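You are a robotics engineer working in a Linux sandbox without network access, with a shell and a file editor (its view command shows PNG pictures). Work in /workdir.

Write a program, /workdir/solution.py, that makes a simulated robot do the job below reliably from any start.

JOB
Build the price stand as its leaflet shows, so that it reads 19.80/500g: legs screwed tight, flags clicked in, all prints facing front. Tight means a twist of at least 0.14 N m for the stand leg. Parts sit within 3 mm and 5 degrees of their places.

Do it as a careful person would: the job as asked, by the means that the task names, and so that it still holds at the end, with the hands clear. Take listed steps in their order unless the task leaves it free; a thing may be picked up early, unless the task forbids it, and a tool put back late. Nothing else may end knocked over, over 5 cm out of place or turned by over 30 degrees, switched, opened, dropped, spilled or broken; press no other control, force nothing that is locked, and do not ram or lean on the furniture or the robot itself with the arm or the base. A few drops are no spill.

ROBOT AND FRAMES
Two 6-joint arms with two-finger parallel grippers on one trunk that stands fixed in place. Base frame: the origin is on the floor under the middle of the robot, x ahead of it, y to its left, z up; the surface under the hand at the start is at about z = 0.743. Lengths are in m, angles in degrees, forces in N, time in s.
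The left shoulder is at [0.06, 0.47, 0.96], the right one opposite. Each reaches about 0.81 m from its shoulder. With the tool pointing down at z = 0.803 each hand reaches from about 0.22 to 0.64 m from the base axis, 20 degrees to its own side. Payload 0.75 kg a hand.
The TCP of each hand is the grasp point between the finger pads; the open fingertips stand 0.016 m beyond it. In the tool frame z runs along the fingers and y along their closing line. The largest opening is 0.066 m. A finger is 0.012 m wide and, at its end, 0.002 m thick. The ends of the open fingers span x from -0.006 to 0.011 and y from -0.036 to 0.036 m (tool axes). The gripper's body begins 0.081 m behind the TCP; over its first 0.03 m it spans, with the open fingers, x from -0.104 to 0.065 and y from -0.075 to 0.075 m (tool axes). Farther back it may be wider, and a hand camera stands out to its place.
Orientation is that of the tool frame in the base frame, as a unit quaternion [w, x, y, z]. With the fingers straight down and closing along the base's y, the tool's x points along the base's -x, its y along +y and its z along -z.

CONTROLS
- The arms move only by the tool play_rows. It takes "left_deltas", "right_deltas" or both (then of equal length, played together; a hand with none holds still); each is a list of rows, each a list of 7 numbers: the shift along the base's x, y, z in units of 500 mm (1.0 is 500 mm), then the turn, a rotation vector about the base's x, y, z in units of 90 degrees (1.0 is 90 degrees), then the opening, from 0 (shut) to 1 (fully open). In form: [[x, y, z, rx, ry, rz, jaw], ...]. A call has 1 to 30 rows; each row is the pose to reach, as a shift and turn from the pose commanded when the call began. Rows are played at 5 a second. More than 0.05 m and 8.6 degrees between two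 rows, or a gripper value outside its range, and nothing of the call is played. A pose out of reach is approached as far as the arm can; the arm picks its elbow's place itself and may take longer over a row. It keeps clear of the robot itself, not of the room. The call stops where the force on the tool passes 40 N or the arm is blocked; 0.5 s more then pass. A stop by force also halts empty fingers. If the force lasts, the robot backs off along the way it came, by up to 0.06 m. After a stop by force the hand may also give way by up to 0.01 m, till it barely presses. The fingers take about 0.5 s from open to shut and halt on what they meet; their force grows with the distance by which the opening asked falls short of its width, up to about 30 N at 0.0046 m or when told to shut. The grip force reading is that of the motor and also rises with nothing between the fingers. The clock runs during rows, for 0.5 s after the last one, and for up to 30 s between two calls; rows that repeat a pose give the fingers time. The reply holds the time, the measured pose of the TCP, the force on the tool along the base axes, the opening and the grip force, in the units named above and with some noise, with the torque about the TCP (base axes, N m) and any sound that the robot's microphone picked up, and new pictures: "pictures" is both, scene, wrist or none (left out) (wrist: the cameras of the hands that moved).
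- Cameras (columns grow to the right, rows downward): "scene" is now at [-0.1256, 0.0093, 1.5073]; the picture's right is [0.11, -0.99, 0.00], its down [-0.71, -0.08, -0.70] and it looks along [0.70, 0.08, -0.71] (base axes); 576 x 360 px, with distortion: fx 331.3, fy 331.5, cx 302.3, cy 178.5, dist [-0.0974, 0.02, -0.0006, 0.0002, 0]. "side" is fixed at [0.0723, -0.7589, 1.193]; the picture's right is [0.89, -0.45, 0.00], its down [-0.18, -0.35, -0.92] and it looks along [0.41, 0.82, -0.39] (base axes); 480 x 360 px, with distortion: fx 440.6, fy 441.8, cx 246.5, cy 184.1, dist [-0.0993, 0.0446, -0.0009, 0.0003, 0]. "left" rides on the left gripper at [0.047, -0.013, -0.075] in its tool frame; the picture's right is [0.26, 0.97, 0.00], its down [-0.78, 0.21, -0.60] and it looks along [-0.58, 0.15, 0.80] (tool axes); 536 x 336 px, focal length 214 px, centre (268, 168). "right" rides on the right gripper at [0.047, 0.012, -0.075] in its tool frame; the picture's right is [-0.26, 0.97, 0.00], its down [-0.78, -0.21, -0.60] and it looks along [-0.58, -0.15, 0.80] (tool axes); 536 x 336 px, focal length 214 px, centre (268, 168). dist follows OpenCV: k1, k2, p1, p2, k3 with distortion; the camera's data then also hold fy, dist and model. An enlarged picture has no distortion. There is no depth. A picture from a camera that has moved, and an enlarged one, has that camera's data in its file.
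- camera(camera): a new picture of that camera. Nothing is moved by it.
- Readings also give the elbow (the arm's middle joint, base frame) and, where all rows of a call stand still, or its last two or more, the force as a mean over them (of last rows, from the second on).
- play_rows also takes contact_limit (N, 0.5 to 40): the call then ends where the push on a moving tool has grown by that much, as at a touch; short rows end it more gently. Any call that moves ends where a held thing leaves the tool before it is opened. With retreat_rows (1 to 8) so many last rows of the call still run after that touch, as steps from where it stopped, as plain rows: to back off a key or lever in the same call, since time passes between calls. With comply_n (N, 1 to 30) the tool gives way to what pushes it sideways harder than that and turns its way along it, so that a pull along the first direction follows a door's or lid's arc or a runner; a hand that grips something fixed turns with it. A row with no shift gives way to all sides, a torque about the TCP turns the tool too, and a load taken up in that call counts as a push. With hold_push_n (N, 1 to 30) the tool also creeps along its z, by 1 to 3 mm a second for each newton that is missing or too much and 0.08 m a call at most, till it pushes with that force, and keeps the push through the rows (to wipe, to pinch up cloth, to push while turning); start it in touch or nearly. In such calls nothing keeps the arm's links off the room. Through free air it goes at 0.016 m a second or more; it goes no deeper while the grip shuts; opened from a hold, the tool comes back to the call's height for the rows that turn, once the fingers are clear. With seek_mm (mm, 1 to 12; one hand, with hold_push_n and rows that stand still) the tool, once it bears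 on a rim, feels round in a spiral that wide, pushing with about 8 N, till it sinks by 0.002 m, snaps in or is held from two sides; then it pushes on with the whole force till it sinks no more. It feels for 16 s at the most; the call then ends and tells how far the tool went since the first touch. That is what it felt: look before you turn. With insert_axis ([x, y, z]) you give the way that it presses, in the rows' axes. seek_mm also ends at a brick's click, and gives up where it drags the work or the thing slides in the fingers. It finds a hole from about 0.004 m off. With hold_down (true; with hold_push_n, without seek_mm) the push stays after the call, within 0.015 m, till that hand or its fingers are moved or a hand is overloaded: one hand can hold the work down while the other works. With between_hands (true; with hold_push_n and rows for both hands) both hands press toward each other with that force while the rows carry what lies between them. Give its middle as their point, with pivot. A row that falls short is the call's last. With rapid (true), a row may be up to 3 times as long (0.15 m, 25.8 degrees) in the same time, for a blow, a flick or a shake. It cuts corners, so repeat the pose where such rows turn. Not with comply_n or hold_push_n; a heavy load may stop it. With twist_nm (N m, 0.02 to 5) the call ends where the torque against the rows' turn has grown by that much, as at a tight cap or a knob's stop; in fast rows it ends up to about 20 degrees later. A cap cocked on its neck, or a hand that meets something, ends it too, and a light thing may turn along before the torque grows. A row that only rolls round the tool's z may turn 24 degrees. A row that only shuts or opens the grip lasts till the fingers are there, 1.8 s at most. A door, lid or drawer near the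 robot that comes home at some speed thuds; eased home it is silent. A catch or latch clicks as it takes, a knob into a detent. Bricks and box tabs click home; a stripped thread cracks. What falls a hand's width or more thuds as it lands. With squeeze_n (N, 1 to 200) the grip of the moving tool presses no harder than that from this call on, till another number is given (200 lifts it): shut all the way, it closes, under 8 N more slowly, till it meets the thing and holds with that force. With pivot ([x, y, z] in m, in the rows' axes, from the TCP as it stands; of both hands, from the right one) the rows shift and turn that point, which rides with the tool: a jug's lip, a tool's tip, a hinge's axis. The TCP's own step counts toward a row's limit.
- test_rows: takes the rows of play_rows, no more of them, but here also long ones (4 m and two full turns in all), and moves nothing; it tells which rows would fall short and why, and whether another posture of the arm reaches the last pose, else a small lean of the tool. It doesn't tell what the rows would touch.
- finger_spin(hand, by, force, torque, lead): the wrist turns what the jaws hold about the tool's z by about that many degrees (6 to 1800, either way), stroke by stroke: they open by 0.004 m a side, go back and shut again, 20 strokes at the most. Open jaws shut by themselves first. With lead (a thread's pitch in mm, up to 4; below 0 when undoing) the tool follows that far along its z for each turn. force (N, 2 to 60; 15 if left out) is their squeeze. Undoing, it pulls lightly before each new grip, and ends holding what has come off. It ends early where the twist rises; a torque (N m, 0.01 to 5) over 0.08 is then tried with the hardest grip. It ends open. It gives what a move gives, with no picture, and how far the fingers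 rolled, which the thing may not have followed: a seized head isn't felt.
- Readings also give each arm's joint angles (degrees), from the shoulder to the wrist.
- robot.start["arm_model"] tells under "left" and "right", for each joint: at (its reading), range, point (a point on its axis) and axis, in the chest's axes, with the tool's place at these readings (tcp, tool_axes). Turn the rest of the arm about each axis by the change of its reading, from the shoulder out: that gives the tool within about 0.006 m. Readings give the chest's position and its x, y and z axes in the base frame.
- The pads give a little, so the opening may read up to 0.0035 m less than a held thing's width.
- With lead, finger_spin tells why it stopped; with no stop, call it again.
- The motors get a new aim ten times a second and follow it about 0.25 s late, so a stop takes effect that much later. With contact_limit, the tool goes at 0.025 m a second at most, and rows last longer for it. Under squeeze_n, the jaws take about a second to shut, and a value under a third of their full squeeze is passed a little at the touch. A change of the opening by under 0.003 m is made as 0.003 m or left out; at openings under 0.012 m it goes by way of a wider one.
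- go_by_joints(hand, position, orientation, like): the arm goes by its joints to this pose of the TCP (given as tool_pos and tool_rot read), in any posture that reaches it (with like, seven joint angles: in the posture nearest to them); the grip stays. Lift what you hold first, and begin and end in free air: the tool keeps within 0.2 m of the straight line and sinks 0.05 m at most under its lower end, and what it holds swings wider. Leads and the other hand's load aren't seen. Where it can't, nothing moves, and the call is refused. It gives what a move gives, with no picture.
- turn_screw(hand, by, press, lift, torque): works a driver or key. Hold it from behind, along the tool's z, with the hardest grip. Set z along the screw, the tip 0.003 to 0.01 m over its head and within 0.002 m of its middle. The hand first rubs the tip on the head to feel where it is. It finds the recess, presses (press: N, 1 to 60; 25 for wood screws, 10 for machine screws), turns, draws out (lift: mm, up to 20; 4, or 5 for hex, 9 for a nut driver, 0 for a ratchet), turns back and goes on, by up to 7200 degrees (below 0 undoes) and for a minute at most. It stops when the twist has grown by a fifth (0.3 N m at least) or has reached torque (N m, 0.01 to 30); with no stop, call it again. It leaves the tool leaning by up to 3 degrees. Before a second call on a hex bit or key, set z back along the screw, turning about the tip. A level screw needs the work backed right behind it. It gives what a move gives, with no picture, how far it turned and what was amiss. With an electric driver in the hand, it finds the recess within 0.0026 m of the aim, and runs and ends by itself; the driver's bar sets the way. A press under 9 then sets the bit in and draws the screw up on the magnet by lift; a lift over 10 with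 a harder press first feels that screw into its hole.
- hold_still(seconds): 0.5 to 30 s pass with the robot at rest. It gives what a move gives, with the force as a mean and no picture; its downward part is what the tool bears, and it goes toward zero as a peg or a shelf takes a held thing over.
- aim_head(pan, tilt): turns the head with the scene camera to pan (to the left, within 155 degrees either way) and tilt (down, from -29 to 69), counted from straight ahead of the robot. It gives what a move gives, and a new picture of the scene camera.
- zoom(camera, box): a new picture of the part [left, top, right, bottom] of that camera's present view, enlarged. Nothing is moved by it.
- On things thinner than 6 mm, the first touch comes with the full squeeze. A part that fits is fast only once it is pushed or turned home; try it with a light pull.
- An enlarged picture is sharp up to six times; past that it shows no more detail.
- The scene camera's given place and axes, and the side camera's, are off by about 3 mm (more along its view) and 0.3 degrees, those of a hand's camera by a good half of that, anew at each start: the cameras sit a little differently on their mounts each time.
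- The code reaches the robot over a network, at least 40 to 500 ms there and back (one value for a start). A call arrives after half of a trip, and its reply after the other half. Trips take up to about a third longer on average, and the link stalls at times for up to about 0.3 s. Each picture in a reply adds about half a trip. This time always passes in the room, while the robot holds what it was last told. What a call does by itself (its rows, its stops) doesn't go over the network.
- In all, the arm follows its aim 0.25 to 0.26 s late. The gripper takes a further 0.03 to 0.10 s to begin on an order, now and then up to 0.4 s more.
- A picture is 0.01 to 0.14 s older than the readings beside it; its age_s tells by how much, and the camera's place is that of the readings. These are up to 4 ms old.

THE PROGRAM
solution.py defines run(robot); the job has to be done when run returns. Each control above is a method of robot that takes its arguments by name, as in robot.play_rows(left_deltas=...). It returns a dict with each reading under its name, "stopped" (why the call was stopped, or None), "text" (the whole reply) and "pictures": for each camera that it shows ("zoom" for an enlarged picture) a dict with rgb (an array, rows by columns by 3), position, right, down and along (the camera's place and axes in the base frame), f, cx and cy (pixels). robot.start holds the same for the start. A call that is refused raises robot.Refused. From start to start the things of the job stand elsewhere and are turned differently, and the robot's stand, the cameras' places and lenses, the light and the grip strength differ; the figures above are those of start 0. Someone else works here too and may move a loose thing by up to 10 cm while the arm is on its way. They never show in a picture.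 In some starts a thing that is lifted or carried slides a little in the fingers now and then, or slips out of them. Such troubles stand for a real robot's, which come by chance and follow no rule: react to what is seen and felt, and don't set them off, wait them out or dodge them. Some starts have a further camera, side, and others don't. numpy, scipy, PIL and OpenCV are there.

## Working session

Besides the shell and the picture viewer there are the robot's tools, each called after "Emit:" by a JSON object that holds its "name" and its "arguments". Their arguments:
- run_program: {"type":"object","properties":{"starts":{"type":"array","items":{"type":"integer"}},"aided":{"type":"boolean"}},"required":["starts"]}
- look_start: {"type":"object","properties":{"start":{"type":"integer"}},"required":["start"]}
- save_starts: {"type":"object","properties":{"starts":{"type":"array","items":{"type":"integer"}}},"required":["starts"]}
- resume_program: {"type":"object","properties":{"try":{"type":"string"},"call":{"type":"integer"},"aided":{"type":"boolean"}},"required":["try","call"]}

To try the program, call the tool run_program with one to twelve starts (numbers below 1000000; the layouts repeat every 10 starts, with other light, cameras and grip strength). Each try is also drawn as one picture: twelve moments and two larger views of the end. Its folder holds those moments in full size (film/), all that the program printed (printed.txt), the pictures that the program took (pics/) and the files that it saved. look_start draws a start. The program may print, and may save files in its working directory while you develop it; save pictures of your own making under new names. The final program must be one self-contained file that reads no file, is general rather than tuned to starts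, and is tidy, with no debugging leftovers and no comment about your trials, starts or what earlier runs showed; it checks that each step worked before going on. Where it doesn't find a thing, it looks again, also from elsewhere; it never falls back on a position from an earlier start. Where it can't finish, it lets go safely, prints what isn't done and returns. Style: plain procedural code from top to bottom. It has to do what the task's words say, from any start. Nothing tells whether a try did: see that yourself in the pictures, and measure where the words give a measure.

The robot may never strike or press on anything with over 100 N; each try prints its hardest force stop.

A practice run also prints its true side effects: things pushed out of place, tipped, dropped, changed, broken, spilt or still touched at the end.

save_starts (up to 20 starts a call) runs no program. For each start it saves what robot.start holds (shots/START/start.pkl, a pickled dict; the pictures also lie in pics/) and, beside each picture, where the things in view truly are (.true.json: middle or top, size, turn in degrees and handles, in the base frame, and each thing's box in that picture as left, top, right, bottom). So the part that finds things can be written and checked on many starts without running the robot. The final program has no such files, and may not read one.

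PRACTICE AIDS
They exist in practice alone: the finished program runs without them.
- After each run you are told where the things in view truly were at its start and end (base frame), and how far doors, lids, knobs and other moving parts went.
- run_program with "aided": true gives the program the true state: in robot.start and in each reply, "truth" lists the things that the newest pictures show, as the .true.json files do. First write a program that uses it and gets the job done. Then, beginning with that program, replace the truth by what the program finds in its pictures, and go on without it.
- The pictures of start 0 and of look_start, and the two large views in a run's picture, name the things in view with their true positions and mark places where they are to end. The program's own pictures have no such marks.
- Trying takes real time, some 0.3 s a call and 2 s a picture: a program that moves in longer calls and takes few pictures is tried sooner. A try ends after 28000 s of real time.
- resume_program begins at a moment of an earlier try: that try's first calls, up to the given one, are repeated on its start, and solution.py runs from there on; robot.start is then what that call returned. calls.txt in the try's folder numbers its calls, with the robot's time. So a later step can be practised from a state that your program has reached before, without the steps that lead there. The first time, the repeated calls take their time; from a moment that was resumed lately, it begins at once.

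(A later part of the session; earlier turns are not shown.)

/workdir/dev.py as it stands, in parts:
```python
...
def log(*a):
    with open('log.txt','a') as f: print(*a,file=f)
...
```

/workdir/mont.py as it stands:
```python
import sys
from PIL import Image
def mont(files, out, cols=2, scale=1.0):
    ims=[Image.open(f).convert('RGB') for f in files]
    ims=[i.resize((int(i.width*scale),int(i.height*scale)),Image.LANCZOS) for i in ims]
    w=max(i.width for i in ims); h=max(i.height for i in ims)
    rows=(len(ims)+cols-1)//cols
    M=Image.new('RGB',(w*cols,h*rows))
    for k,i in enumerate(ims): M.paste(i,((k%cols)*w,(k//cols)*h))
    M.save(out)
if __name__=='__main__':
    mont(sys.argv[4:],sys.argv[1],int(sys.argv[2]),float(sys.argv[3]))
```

```bash
cd /workdir && sed -n 1,140p runs/011_start3/log.txt | cut -c1-220
```

```text
mount left 0.9695431472081218 [ 48.01 -12.72 -75.05 -31.21 -23.99  72.38]
mount right 0.9895833333333334 [ 45.91  13.16 -72.08 -25.76 -33.46 100.86]
  look 5 left camera  board 0.90/1 rail 0.94/1 foot 0.96/1 card 0.68/2 star 0.65/0 round 0.98/1 leg L 0.92/0 weight 0.79/0 one 0.79/2 three 0.93/0 seven 0.73/0
  look 6 right camera  board 0.84/5 rail 0.78/0 foot 0.75/3 card 0.89/3 star 0.90/2 round 0.83/3 leg L 0.93/1 leg R 0.81/0 yuan 0.72/0 nine 1.00/0 zero 0.83/0 five 1.00/0 point 1.00/0
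  move 7 left 9 miss [ 0.23  0.2  -0.29 -0.18  0.07 -0.01] [ 0.93 -0.39  0.72] 
  move 8 right 6 miss [ 0.06  0.21 -0.18 -0.13  0.13  0.22] [ 0.58 -0.09  0.16] 
  look 10 scene  board 0.89/1 foot 1.00/1 star 0.84/2 round 0.89/2 leg R 0.91/4 yuan 1.00/5 nine 0.96/0 five 0.99/1
  look 11 scene  board 0.94/0 foot 1.00/0 star 0.87/1 round 0.96/0 leg L 0.85/1 weight 0.96/1 one 0.97/5 eight 0.91/0 three 0.98/1
  look 12 scene  board 0.89/1 rail 1.00/1 foot 1.00/0 card 0.97/2 star 0.89/1 round 0.93/1 leg R 0.95/0 yuan 1.00/19 zero 0.92/6 point 0.96/1
  look 13 scene  board 0.95/0 rail 1.00/0 foot 1.00/0 card 1.00/2 star 0.86/0 round 1.00/0 leg L 0.84/0 weight 1.00/0 three 0.85/1 seven 0.80/2
  move 14 right 10 miss [ 0.06 -0.29  0.39  0.01 -0.04 -0.2 ] [-1.54 -1.02  0.4 ] 
  look 15 scene 0.77mm/px board 0.91/0 rail 1.00/0 foot 1.00/0 star 0.88/0 round 0.86/0 yuan 0.97/0 nine 0.98/0 five 0.99/0 leg R 0.96/0
  look 16 right camera 0.24mm/px board 1.00/2 nine 0.89/7 leg R 0.90/3
  move 17 right 5 miss [-0.   -0.    0.13 -0.03 -0.18  0.14] [-0.08 -0.2  -0.48] 
  look 18 scene 0.77mm/px board 0.92/0 rail 1.00/0 foot 1.00/0 star 0.90/0 round 0.86/0 nine 0.99/0 five 0.98/0 leg R 0.85/0
  look 19 right camera 0.24mm/px board 1.00/2 foot 0.93/4 nine 0.98/11 leg R 0.88/3
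  move 20 right 3 miss [ 0.02 -0.05  0.12  0.06 -0.02 -0.11] [-0.65 -0.23 -0.1 ] 
  look 21 scene 0.77mm/px board 0.95/0 rail 1.00/0 foot 1.00/0 star 0.91/0 round 0.90/0 nine 0.96/0 five 0.97/0 leg R 0.84/0
  look 22 right camera 0.25mm/px board 0.96/2 foot 0.99/4 nine 0.98/5 leg R 0.88/2
  move 24 right 6 miss [ 0.02  0.01  0.05  0.05 -0.09  0.1 ] [-0.23  0.17 -0.28] 
  look 25 scene 0.75mm/px board 0.94/0 rail 1.00/0 foot 1.00/0 star 0.90/0 round 0.88/0 yuan 1.00/0 nine 0.98/0 five 1.00/0 leg R 0.97/0
  look 26 right camera 0.25mm/px board 0.95/0 foot 0.90/1 nine 0.97/1 leg R 0.91/3
  move 27 right 17 miss [-0.04  0.26 -0.2   0.02 -0.15 -0.05] [ 0.93  0.55 -1.38] 
  look 28 scene 0.61mm/px board 0.84/0 rail 1.00/0 foot 0.99/0 star 0.86/0 round 0.85/0 nine 1.00/0 zero 1.00/1 five 1.00/0 point 0.91/0 leg R 0.86/0
  look 29 right camera 0.25mm/px board 0.97/4 rail 1.00/11 foot 1.00/4 leg R 0.91/1
  move 30 right 3 miss [-0.05  0.18 -0.04  0.09  0.24 -0.26] [-0.53 -0.91 -1.48] 
  look 31 scene 0.62mm/px board 0.88/0 rail 1.00/0 foot 0.99/0 star 0.87/0 round 0.86/0 nine 0.92/0 five 0.95/1 leg R 0.86/0
  look 32 right camera 0.25mm/px board 0.47/2 foot 1.00/0 leg R 0.90/1
  move 33 right 4 miss [ 0.02  0.04 -0.29  0.04  0.31 -0.12] [0.08 0.5  0.99] 
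  move 34 right 2 miss [ 0.01 -0.29 -0.36  0.05  0.62 -0.17] [0.28 0.6  4.42] 
  look 35 scene 0.62mm/px board 0.88/0 rail 1.00/0 foot 1.00/11 star 0.84/0 round 0.84/0 nine 0.98/0 five 0.97/0 leg R 0.84/0
  look 36 right camera 0.24mm/px foot 1.00/2 leg R 0.87/2
  move 39 right 6 miss [ 0.06 -0.14 -0.05  0.14  0.24 -0.17] [-0.94  0.46  1.51] 
  look 40 scene 0.78mm/px board 0.91/0 rail 0.98/0 foot 1.00/1 star 0.89/0 round 0.86/0 yuan 0.95/1 nine 0.98/0 zero 0.69/0 five 0.98/0 point 0.96/0 leg R 0.76/0
  look 41 right camera 0.30mm/px board 0.98/1 foot 1.00/3 leg R 0.94/0
  move 43 right 27 miss [-0.05 -0.34 -0.19 -0.18  0.07  0.16] [1.67 0.23 4.15] 
  look 44 scene 0.78mm/px board 0.92/0 rail 0.98/0 foot 1.00/0 star 0.89/0 round 0.86/0 yuan 0.96/1 nine 0.98/0 zero 0.79/0 five 0.99/0 point 0.95/0 leg R 0.83/0
  look 45 right camera 0.27mm/px foot 0.99/1 leg R 0.90/11
  move 46 right 9 miss [-0.07 -0.04 -0.1  -0.03  0.11  0.26] [ 0.76 -0.31  0.88] 
  move 52 right 32 miss [-0.16  0.03 -0.02 -0.03 -0.08 -0.05] [ 1.34 -0.9  -0.23] 
  look 53 scene 0.78mm/px board 0.94/0 rail 0.99/0 foot 0.99/0 star 0.89/0 round 0.85/0 yuan 1.00/0 nine 0.98/0 five 0.99/0 leg R 0.86/1
  look 54 right camera 0.27mm/px foot 1.00/2 leg R 0.92/3
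  move 55 right 1 miss [-0.1  -0.03  0.04  0.07 -0.28 -0.01] [1.07 0.09 0.09] 
  move 61 right 32 miss [-0.14  0.01  0.1   0.07 -0.28 -0.22] [ 1.03 -0.42 -0.52] 
  look 62 scene 0.78mm/px board 0.94/0 rail 0.99/0 foot 0.99/0 star 0.87/0 round 0.85/0 yuan 1.00/0 nine 0.99/0 five 0.96/0 leg R 0.84/1
  look 63 right camera 0.27mm/px foot 1.00/0 leg R 0.92/2
  move 64 right 1 miss [-0.1  -0.06 -0.14  0.04  0.08 -0.06] [ 1.01 -0.1   1.21] 
  move 70 right 32 miss [-0.16 -0.01 -0.03  0.15 -0.14 -0.06] [ 1.14 -0.2   0.2 ] 
  look 71 scene 0.78mm/px board 0.94/0 rail 0.99/0 foot 0.99/0 star 0.89/0 round 0.85/0 yuan 1.00/0 nine 0.99/0 five 0.99/0 leg R 0.82/1
  look 72 right camera 0.27mm/px foot 1.00/0 leg R 0.94/1
  move 73 right 1 miss [-0.14  0.03  0.01  0.1  -0.1   0.01] [ 0.83 -0.5  -0.34] 
  move 79 right 32 miss [-0.11  0.15  0.21  0.08 -0.37  0.21] [ 0.38 -0.7  -2.36] 
  look 80 scene 0.78mm/px board 0.94/0 rail 0.99/0 foot 0.99/0 star 0.89/0 round 0.85/0 yuan 1.00/0 nine 0.99/0 five 0.99/0 leg R 0.83/1
  look 81 right camera 0.27mm/px foot 1.00/2 leg R 0.93/0
  move 82 right 1 miss [-0.07 -0.01 -0.24 -0.02 -0.01 -0.02] [1.49 0.52 1.31] 
  move 88 right 32 miss [-0.1   0.1  -0.13 -0.02 -0.08  0.09] [ 1.19 -0.16 -0.35] 
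  look 89 scene 0.78mm/px board 0.93/0 rail 0.99/0 foot 0.99/0 star 0.88/0 round 0.85/0 yuan 1.00/0 nine 0.99/0 five 0.99/0 leg R 0.82/1
  look 90 right camera 0.27mm/px foot 1.00/0 leg R 0.96/1
  move 91 right 1 miss [ 0.02  0.12  0.04 -0.02 -0.15  0.12] [-0.11  0.08 -1.29] 
  move 100 right 32 miss [-0.16  0.04 -0.05  0.06 -0.2   0.01] [ 1.51 -0.24 -0.13] 
  look 101 scene 0.78mm/px board 0.93/0 rail 0.99/0 foot 0.99/0 star 0.88/0 round 0.86/0 yuan 1.00/0 nine 0.98/0 five 1.00/0 leg R 0.77/0
  look 102 right camera 0.27mm/px foot 1.00/0 leg R 0.94/0
  move 103 right 1 miss [-0.06 -0.    0.02 -0.03 -0.09  0.04] [ 0.68 -0.29 -0.02] 
  move 109 right 32 miss [-0.1  -0.02  0.08 -0.02 -0.32  0.1 ] [ 1.21 -0.14 -0.12] 
  look 110 scene 0.78mm/px board 0.95/0 rail 0.99/0 foot 0.99/1 star 0.90/0 round 0.86/0 yuan 1.00/0 nine 0.99/0 five 1.00/0 leg R 0.80/0
  look 111 right camera 0.27mm/px foot 1.00/1 leg R 0.94/0
  move 112 right 1 miss [ 0.02  0.25 -0.29 -0.05  0.09  0.05] [ 0.47  0.49 -0.87] 
  move 121 right 32 miss [0.38 0.06 0.24 0.04 0.07 0.42] [-3.81  1.17 -1.75] 
  look 122 scene 0.78mm/px board 0.94/0 rail 0.97/0 foot 0.99/8 star 0.90/0 round 0.85/0 yuan 1.00/0 nine 0.99/0 five 1.00/0 leg R 0.79/0
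  look 123 right camera 0.27mm/px foot 1.00/1 leg R 0.95/1
  move 124 right 1 miss [ 0.01  0.14 -0.08 -0.06 -0.08 -0.3 ] [ 0.34  0.26 -0.83] 
  move 130 right 32 miss [-3.98 -0.27  0.2  -1.08  0.04  1.02] [ 27.57 -28.76   1.68] 
  look 131 scene 0.78mm/px board 0.92/0 rail 1.00/0 foot 0.91/30 star 0.84/0 round 0.84/0 yuan 0.92/0 nine 0.99/0 five 0.99/0 point 0.94/0 leg R 0.59/1
  look 132 right camera 0.28mm/px board 0.97/2 foot 0.46/10 leg R 0.19/0
  move 133 right 7 miss [-3.71 -0.07 -0.07 -1.    0.06  0.44] [ 26.28 -26.29   1.07] 
  move 139 right 32 miss [ 0.09  0.03  0.11 -0.03 -0.24 -0.65] [-0.44  0.61 -0.8 ] 
  look 140 scene 0.78mm/px board 0.93/0 rail 1.00/0 foot 0.99/41 star 0.85/0 round 0.82/0 yuan 1.00/0 nine 0.98/0 five 1.00/0 leg R 0.65/5
  look 141 right camera 0.27mm/px board 0.92/0 foot 0.26/6 leg R 0.19/11
  move 142 right 2 miss [ 0.34  0.03  0.02  0.06  0.03 -0.38] [-2.63  1.96 -0.41] 
  move 148 right 32 miss [-0.03  0.    0.18  0.07 -0.18 -0.09] [-0.24 -0.32 -0.85] 
  look 149 scene 0.77mm/px board 0.93/0 rail 1.00/0 foot 0.77/56 star 0.85/0 round 0.84/0 yuan 1.00/0 nine 0.99/0 five 1.00/0 leg R 0.55/0
  look 150 right camera 0.27mm/px board 0.92/0 foot 0.17/7 leg R 0.15/1
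  move 151 right 6 miss [ 0.02  0.22 -0.52  0.04  0.18 -0.07] [0.88 1.48 0.55] 
CHECKPOINT leg R 151
  move 152 right 21 miss [-0.05 -0.03  0.26  0.05 -0.18 -0.1 ] [-0.22 -0.04 -1.27] 
  move 153 left 22 miss [-0.07 -0.14  0.19  0.17  0.16  0.09] [-0.97  0.9   0.34] 
  look 154 scene 0.76mm/px board 0.92/0 rail 1.00/0 foot 0.33/3 star 0.86/0 round 1.00/0 one 0.97/0 eight 0.90/0 three 1.00/1 leg L 0.89/0
  look 155 left camera 0.25mm/px board 0.99/2 foot 0.80/5 leg L 0.87/4
  move 156 left 5 miss [-0.02 -0.13  0.26  0.06 -0.24 -0.01] [-0.29  0.42 -0.09] 
  look 157 scene 0.76mm/px board 0.94/0 rail 0.98/0 foot 0.47/31 star 0.85/0 round 1.00/0 one 0.97/0 eight 0.90/0 leg L 0.91/0
  look 158 left camera 0.26mm/px board 0.96/1 foot 0.69/14 leg L 0.81/2
  move 159 left 3 miss [-0.16  0.03  0.01  0.14 -0.05 -0.05] [ 0.71  0.53 -0.24] 
  look 160 scene 0.76mm/px board 0.92/0 rail 1.00/0 foot 0.28/0 star 0.86/0 round 1.00/0 one 0.97/0 eight 0.91/0 leg L 0.91/0
  look 161 left camera 0.27mm/px board 0.92/0 foot 0.72/6 leg L 0.81/0
  move 163 left 6 miss [-0.01  0.03  0.23  0.01 -0.19 -0.19] [-0.55  0.65 -1.2 ] 
  look 164 scene 0.74mm/px board 0.91/0 rail 0.99/0 foot 0.96/37 star 0.83/0 round 1.00/0 one 0.98/0 eight 0.99/0 three 0.98/0 leg L 0.94/0
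  look 165 left camera 0.27mm/px board 1.00/0 foot 0.91/27 leg L 0.91/3
  move 167 left 27 miss [-0.15 -0.02  0.1   0.22  0.06 -0.37] [ 0.08  1.12 -0.48] 
  look 168 scene 0.61mm/px board 0.96/0 rail 1.00/0 foot 0.86/3 star 0.86/0 round 0.85/0 leg R 0.89/3 weight 0.99/1 three 0.84/0 leg L 0.89/0
  look 169 left camera 0.27mm/px board 1.00/1 rail 0.95/1 foot 0.80/2 leg L 0.91/1
  move 170 left 3 miss [-0.15  0.12 -0.14 -0.    0.14  0.03] [ 1.07  1.03 -0.48] 
  look 171 scene 0.62mm/px board 0.96/0 rail 1.00/0 foot 0.86/0 star 0.84/0 round 0.86/0 leg R 0.90/0 weight 0.99/0 three 0.86/1 leg L 0.93/1
  look 172 left camera 0.26mm/px board 0.98/2 rail 0.91/1 foot 0.76/2 leg L 0.84/0
  move 173 left 4 miss [-0.06 -0.77 -0.08 -0.11  0.26  0.09] [ 1.63 -0.45  7.77] 
  move 174 left 1 miss [-0.07 -0.05  0.26  0.02 -0.26 -0.1 ] [ 0.22  0.68 -0.8 ] 
  look 175 scene 0.62mm/px board 0.98/0 rail 1.00/0 foot 0.87/0 star 0.83/0 round 0.88/0 leg R 0.88/0 weight 0.98/0 three 0.84/0 leg L 0.90/0
  look 176 left camera 0.26mm/px board 0.98/0 rail 0.92/0 foot 0.78/1 leg L 0.85/0
  move 177 left 4 miss [-0.01 -0.6  -0.45 -0.09  0.39  0.03] [ 2.02 -1.62  8.04] 
  move 178 left 1 miss [-0.03  0.17 -0.04  0.07  0.23  0.08] [-0.55  0.84 -1.46] 
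  look 179 scene 0.62mm/px board 0.97/0 rail 1.00/0 foot 0.90/0 star 0.85/0 round 0.84/0 leg R 0.88/0 weight 0.98/0 three 0.84/0 leg L 0.88/0
  look 180 left camera 0.26mm/px board 0.98/0 rail 0.92/0 foot 0.79/1 leg L 0.88/0
  move 181 left 4 miss [-0.02 -0.62 -0.4  -0.03  0.73 -0.1 ] [ 1.08 -0.58  7.84] 
  move 182 left 1 miss [-0.04  0.23 -0.05  0.18 -0.17 -0.11] [-0.   -0.37 -1.93] 
  look 183 scene 0.62mm/px board 0.96/0 rail 1.00/0 foot 0.89/0 star 0.85/0 round 0.84/0 leg R 0.90/0 weight 0.98/0 three 0.84/0 leg L 0.88/0
  look 184 left camera 0.26mm/px board 1.00/0 rail 0.94/0 foot 0.79/0 leg L 0.90/0
  move 185 left 4 miss [-0.02 -0.69 -0.24 -0.    0.14  0.12] [ 1.8  -1.73  7.82] 
  move 186 left 1 miss [-0.01  0.12 -0.   -0.09  0.02  0.02] [ 0.06  0.49 -1.08] 
  look 187 scene 0.62mm/px board 0.96/0 rail 1.00/0 foot 0.89/0 star 0.84/0 round 0.86/0 leg R 0.90/0 weight 0.98/0 three 0.84/0 leg L 0.92/0
  look 188 left camera 0.25mm/px board 0.98/0 rail 0.93/0 foot 0.83/0 leg L 0.89/0
  move 189 left 5 miss [-0.11 -0.54 -0.69 -0.13  0.58 -0.22] [ 3.23 -1.24  8.7 ] 
  move 190 left 1 miss [-0.1   0.01 -0.1   0.01  0.29  0.03] [0.35 1.01 0.32] 
  look 191 scene 0.62mm/px board 0.96/0 rail 1.00/0 foot 0.88/0 star 0.86/0 round 0.85/0 leg R 0.91/0 weight 0.99/0 three 0.85/0 leg L 0.74/2
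  look 192 left camera 0.26mm/px board 1.00/0 rail 0.85/1 foot 0.80/2 leg L 0.89/0
  move 193 left 5 miss [-0.38 -0.53 -0.58 -0.24  0.15 -0.29] [ 5.85 -0.09  8.17] 
  move 194 left 2 miss [ 0.01  0.1  -0.17 -0.13 -0.14  0.13] [ 1.01 -0.74  0.03] 
  look 195 scene 0.62mm/px board 0.95/0 rail 1.00/0 foot 0.89/0 star 0.85/0 round 0.86/0 leg R 0.89/0 weight 0.99/0 three 0.88/0 leg L 0.92/4
  look 196 left camera 0.26mm/px board 1.00/2 rail 0.89/1 foot 0.78/1 leg L 0.85/0
  move 197 left 4 miss [-0.3  -0.44 -0.4  -0.39 -0.11  0.03] [ 5.27 -0.41  6.6 ] 
  move 198 left 2 miss [-0.04 -0.02 -0.03  0.17 -0.1  -0.2 ] [ 0.16 -0.48  0.24] 
  look 199 scene 0.62mm/px board 0.97/0 rail 1.00/0 foot 0.89/0 star 0.87/0 round 0.87/0 leg R 0.90/0 weight 0.99/0 three 0.86/0 leg L 0.94/7
  look 200 left camera 0.26mm/px board 0.92/0 rail 0.95/1 foot 0.84/1 leg L 0.88/1
  move 201 left 5 miss [ 0.27 -0.67 -0.16 -0.47  0.19 -0.03] [ 0.57 -2.78  7.77] 
  move 202 left 15 miss [-0.17 -0.18 -0.06 -0.05  0.13 -0.17] [1.37 1.12 2.02] 
  look 203 scene 0.75mm/px board 0.89/0 rail 1.00/0 foot 0.75/0 card 0.97/4 star 0.88/0 round 0.89/0 leg R 0.88/0 weight 0.91/0 one 0.96/0 three 0.99/0 leg L 0.51/4
  look 204 left camera 0.25mm/px board 0.97/0 rail 1.00/0 foot 1.00/3 star 0.84/1 leg L 0.27/0
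CHECKPOINT leg L 204
  move 205 left 18 miss [ 0.25 -0.07  0.02 -0.21 -0.27  0.32] [ 0.66 -0.31  0.17] 
  move 206 right 15 miss [ 0.26  0.04 -0.06 -0.35  0.07  0.3 ] [-1.46  1.47 -0.16] 
  look 207 scene 0.85mm/px board 0.98/0 foot 0.93/1 card 0.99/1 star 0.87/0 round 0.88/0 leg R 0.91/3 weight 0.76/0 three 0.97/0 seven 0.83/0 rail 0.97/0
  look 208 right camera 0.67mm/px board 0.96/2 foot 0.75/1 leg R 0.83/0 rail 0.83/0
```

```bash
cd /workdir && python3 mont.py tmp/a.png 3 0.75 runs/011_start3/ov/{0089_scene,0090_right,0101_scene,0102_right,0122_scene,0123_right,0149_scene,0150_right,0154_scene}.jpg
```

```text
(no output)
```

View /workdir/tmp/a.png

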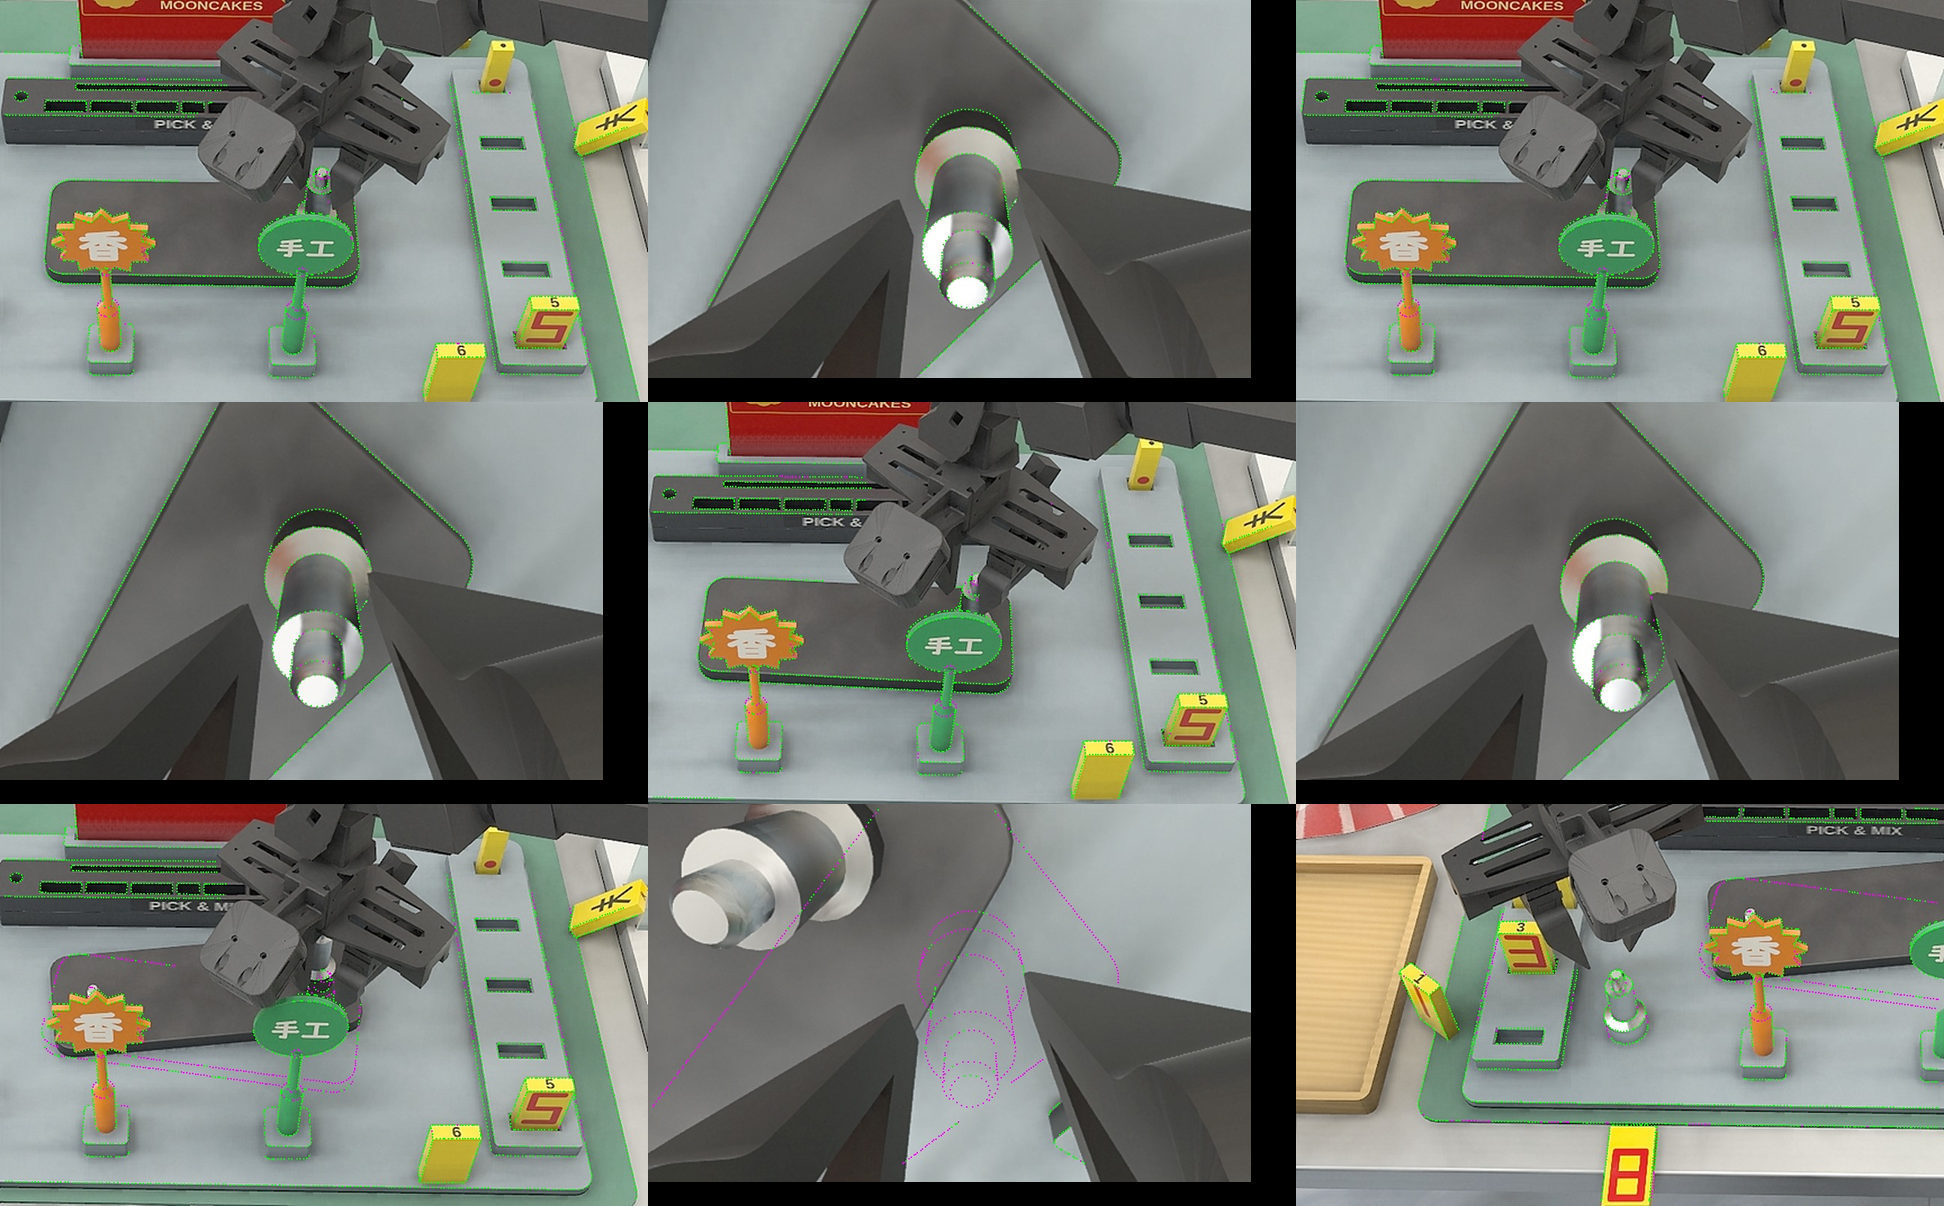

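```bash
cd /workdir && cat > tmp/t3.py <<'E'
from dev import *
st,lg=pickle.load(open('runs/011_start3/log.pkl','rb'))
for i,(n,kw,r) in enumerate(lg):
    if 82<=i+1<=140 and n!='zoom':
        print(i+1,n,len(kw.get('right_deltas',[])),{k:v for k,v in kw.items() if k not in('right_deltas','pictures')},'t',r['clock'],'p',np.array(r['right_tool_pos'])*1000,'q6',r['right_joint angles'][6],'F',r['right_wrist_force'],'M',r['right_moment'],'w',r['right_gripper_width'],r['right_grasp_force'],r['stopped'], [l for l in r['text'].split('\n') if 'sound' in l.lower() or 'heard' in l.lower()])
print(lg[125][2]['text'])
E
./py tmp/t3.py
```

```text
82 play_rows 4 {} t 155.2 p [429.5 -83.  814.7] q6 -92.9 F [0.8, 0.8, -1.7] M [0.24, -0.15, 0.02] w 0.0266 0.1 None []
83 play_rows 3 {'squeeze_n': 20} t 157.0 p [428.6 -83.9 814.6] q6 -92.9 F [7.9, 7.6, 2.6] M [-0.31, 0.42, -0.02] w 0.0166 18.5 None []
84 play_rows 20 {} t 161.8 p [430.8 -85.  813.9] q6 56.3 F [7.6, 9.0, -0.3] M [0.1, -0.16, 0.11] w 0.0166 19.2 None []
85 play_rows 13 {} t 165.2 p [429.3 -86.  813.6] q6 146.6 F [5.5, 5.3, 0.8] M [0.07, -0.29, 0.08] w 0.0166 19.2 None []
86 play_rows 3 {'squeeze_n': 200} t 166.8 p [427.8 -86.4 812.7] q6 146.6 F [6.6, 7.9, -1.3] M [0.05, -0.17, 0.05] w 0.0266 0.1 None []
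87 play_rows 20 {} t 171.6 p [432.8 -83.5 814.9] q6 -2.9 F [1.1, 1.4, -0.4] M [0.11, -0.12, 0.0] w 0.0266 0.1 None []
88 play_rows 15 {} t 175.4 p [429.2 -83.7 813.2] q6 -92.8 F [9.7, 9.5, -1.0] M [-0.17, 0.25, 0.0] w 0.0266 0.0 None []
91 play_rows 4 {} t 178.2 p [427.8 -83.4 813.2] q6 -92.8 F [4.6, 4.1, -0.8] M [-0.18, 0.25, -0.06] w 0.0266 0.0 None []
92 play_rows 3 {'squeeze_n': 20} t 179.9 p [427.5 -83.2 813.3] q6 -92.8 F [-5.0, -5.3, -0.6] M [0.35, -0.28, 0.01] w 0.0166 19.1 None []
93 play_rows 20 {} t 184.7 p [431.6 -85.2 812.7] q6 56.2 F [13.3, 12.7, -0.3] M [-0.05, -0.03, 0.03] w 0.0166 18.5 None []
94 play_rows 13 {} t 188.2 p [429.1 -87.2 812.5] q6 145.3 F [13.9, 12.2, -0.3] M [-0.18, 0.24, 0.15] w 0.0166 18.0 None []
95 hold_still 0 {'seconds': 0.5} t 189.4 p [429.  -87.2 812.5] q6 145.4 F [12.5, 11.9, 0.4] M [-0.19, 0.21, 0.14] w 0.0166 18.7 None []
96 hold_still 0 {'seconds': 0.5} t 190.7 p [428.9 -87.2 812.5] q6 145.4 F [11.3, 10.8, 0.6] M [-0.18, 0.21, 0.13] w 0.0166 18.3 None []
97 hold_still 0 {'seconds': 0.5} t 192.0 p [428.8 -87.2 812.5] q6 145.5 F [10.4, 10.5, 0.2] M [-0.18, 0.2, 0.09] w 0.0166 18.6 None []
98 play_rows 3 {'squeeze_n': 200} t 193.4 p [428.6 -87.4 812.4] q6 146.5 F [8.3, 7.3, -2.3] M [0.19, -0.08, -0.05] w 0.0266 0.0 None []
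99 play_rows 20 {} t 198.3 p [432.  -82.8 816. ] q6 -3.0 F [-6.2, -4.9, -1.5] M [0.24, -0.22, -0.02] w 0.0266 0.1 None []
100 play_rows 15 {} t 202.4 p [429.5 -83.8 814.3] q6 -92.9 F [2.1, 2.5, -2.0] M [0.22, -0.1, -0.01] w 0.0266 0.1 None []
103 play_rows 4 {} t 205.1 p [428.6 -83.9 814.3] q6 -92.9 F [4.8, 4.8, -0.2] M [-0.18, 0.31, -0.05] w 0.0266 0.0 None []
104 play_rows 3 {'squeeze_n': np.int64(20)} t 206.9 p [428.3 -84.3 814.8] q6 -92.9 F [8.7, 8.1, 2.1] M [-0.29, 0.4, 0.0] w 0.0166 18.5 None []
105 play_rows 20 {} t 211.7 p [430.  -85.1 812.3] q6 55.3 F [11.7, 13.2, -0.1] M [-0.29, 0.17, 0.11] w 0.0166 18.5 None []
106 play_rows 13 {} t 215.7 p [427.5 -80.6 812.4] q6 146.2 F [13.6, 15.4, 0.8] M [0.18, 0.1, 0.04] w 0.0159 18.5 None []
107 play_rows 3 {'squeeze_n': 200} t 217.1 p [426.5 -87.8 811.6] q6 146.7 F [8.5, 9.9, -1.2] M [-0.12, 0.16, 0.0] w 0.027 0.0 None []
108 play_rows 20 {} t 221.9 p [432.9 -83.1 814.3] q6 -3.0 F [2.1, 1.1, -2.3] M [0.13, -0.19, 0.0] w 0.027 0.1 None []
109 play_rows 15 {} t 225.9 p [429.2 -83.8 814.2] q6 -92.8 F [1.5, -0.2, -0.8] M [0.19, -0.08, 0.02] w 0.027 0.1 None []
112 play_rows 4 {} t 228.7 p [426.7 -83.7 813.5] q6 -92.8 F [6.6, 8.8, -1.4] M [-0.12, 0.23, -0.04] w 0.027 0.0 None []
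113 play_rows 3 {'squeeze_n': np.int64(20)} t 230.5 p [425.8 -84.7 813.5] q6 -92.8 F [3.8, 5.1, -0.7] M [-0.16, 0.21, 0.02] w 0.0166 18.1 None []
114 play_rows 20 {} t 235.3 p [427.4 -86.3 811.6] q6 56.0 F [10.6, 12.0, -0.6] M [-0.12, 0.25, 0.09] w 0.0166 18.4 None []
115 play_rows 13 {} t 238.8 p [423.5 -80.4 811.6] q6 145.9 F [10.2, 12.7, 0.3] M [0.4, -0.06, 0.22] w 0.0141 18.9 None []
116 hold_still 0 {'seconds': 0.5} t 240.0 p [423.1 -80.7 811.6] q6 146.2 F [9.5, 11.8, 0.0] M [0.36, -0.11, 0.16] w 0.0141 18.6 None []
117 hold_still 0 {'seconds': 0.5} t 241.3 p [423.  -80.6 811.6] q6 146.3 F [8.7, 11.7, -1.7] M [0.32, -0.14, 0.13] w 0.0141 19.2 None []
118 hold_still 0 {'seconds': 0.5} t 242.7 p [422.8 -80.7 811.6] q6 146.4 F [8.4, 11.0, -0.5] M [0.32, -0.11, 0.09] w 0.0141 18.9 None []
119 play_rows 3 {'squeeze_n': 200} t 244.3 p [424.1 -89.3 808.6] q6 146.8 F [3.6, 2.5, -4.1] M [0.25, -0.17, 0.0] w 0.027 0.0 None []
120 play_rows 20 {} t 249.1 p [430.9 -83.5 816. ] q6 -3.1 F [4.2, 4.2, -0.1] M [0.01, 0.11, -0.04] w 0.027 0.0 None []
121 play_rows 15 {} t 252.9 p [422.5 -83.1 812.6] q6 -92.4 F [-1.5, 1.0, -2.1] M [-0.04, 0.01, -0.03] w 0.0274 1.1 None []
124 play_rows 4 {} t 255.6 p [421.2 -87.9 813.4] q6 -93.0 F [6.3, 7.8, -1.7] M [-0.18, 0.2, -0.04] w 0.027 0.0 None []
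125 play_rows 3 {'squeeze_n': np.int64(25)} t 257.4 p [421.1 -88.1 813.5] q6 -93.1 F [0.5, 0.2, 0.3] M [-0.11, -0.09, 0.03] w 0.0166 23.9 None []
126 play_rows 20 {} t 262.2 p [422.5 -89.5 812.3] q6 55.5 F [2.1, 1.7, -0.3] M [0.21, -0.23, 0.21] w 0.0166 24.2 None []
127 play_rows 13 {} t 266.1 p [416.9 -82.4 812.6] q6 146.3 F [14.6, 18.1, 0.2] M [0.04, 0.16, 0.06] w 0.0085 22.6 None []
128 play_rows 3 {'squeeze_n': 200} t 267.5 p [420.4 -91.7 811.7] q6 146.9 F [5.0, 5.9, -2.9] M [0.27, -0.14, 0.0] w 0.0266 0.1 None []
129 play_rows 20 {} t 272.3 p [425.3 -94.6 815. ] q6 -1.4 F [-3.8, -6.0, 2.5] M [-0.09, 0.0, -0.25] w 0.0266 0.3 None []
130 play_rows 15 {} t 276.1 p [ 448.5 -116.8  815.9] q6 -91.7 F [4.3, -8.0, -1.7] M [-0.07, 0.14, -0.2] w 0.0263 0.0 None []
133 play_rows 10 {} t 280.1 p [ 448.7 -116.6  815.9] q6 -92.4 F [12.2, 1.4, 1.3] M [-0.14, 0.14, -0.1] w 0.0263 0.0 None []
134 play_rows 3 {'squeeze_n': np.int64(25)} t 282.3 p [ 435.1 -101.2  817. ] q6 -93.1 F [4.4, -0.3, 1.5] M [0.14, -0.2, 0.01] w 0.0 0.1 None []
135 play_rows 20 {} t 287.2 p [422.5 -93.9 808.8] q6 56.0 F [12.7, 13.7, -4.6] M [-0.25, 0.17, 0.04] w 0.0004 0.0 None []
136 play_rows 13 {} t 290.6 p [420.2 -96.1 807.8] q6 146.2 F [11.3, 11.8, -3.4] M [-0.25, 0.12, -0.01] w 0.0004 0.2 None []
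137 play_rows 3 {'squeeze_n': 200} t 292.2 p [416.5 -93.6 808.2] q6 146.4 F [7.4, 9.9, -3.8] M [-0.22, 0.24, -0.02] w 0.0274 0.1 None []
138 play_rows 20 {} t 297.1 p [424.8 -87.4 815.9] q6 -3.6 F [-0.1, -1.6, -1.1] M [0.2, -0.05, -0.01] w 0.0274 0.0 None []
139 play_rows 15 {} t 301.1 p [422.  -89.8 814. ] q6 -93.5 F [0.2, -1.3, -2.0] M [0.22, -0.11, 0.0] w 0.0274 0.0 None []
clock: 262.2
left_tool_pos: [0.2708, 0.4252, 1.0912]
left_tool_rot: [0.002, 0.0, 1.0, -0.015]
left_wrist_force: [-0.9, 0.5, -0.1]
left_moment: [0.0, -0.04, 0.02]
left_gripper_width: 0.0659
left_grasp_force: 0.0
left_joint angles: [10.4, -27.2, 0.0, 110.1, 1.7, 96.6, 10.6]
left_elbow: [-0.0229, 0.485, 1.254]
right_tool_pos: [0.4225, -0.0895, 0.8123]
right_tool_rot: [0.021, 0.064, 0.998, -0.005]
right_wrist_force: [2.1, 1.7, -0.3]
right_moment: [0.21, -0.23, 0.21]
right_gripper_width: 0.0166
right_grasp_force: 24.2
right_joint angles: [47.2, 43.3, 0.0, 71.4, -2.4, 64.2, 55.5]
right_elbow: [0.2291, -0.2869, 1.1369]
right joints allow a turn about the tool's z of: [110.0, -230.0]
chest position: [-0.0, 0.0, 0.9601]
chest axes: [[1.0, 0.0, 0.0], [0.0, 1.0, 0.0], [0.0, 0.0, 1.0]]
head pan, tilt: [0.8, 51.4]
```

```bash
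cd /workdir && python3 mont.py tmp/a.png 2 1 runs/011_start3/ov/{0122_scene,0123_right,0131_scene,0132_right}.jpg
```

```text
(no output)
```

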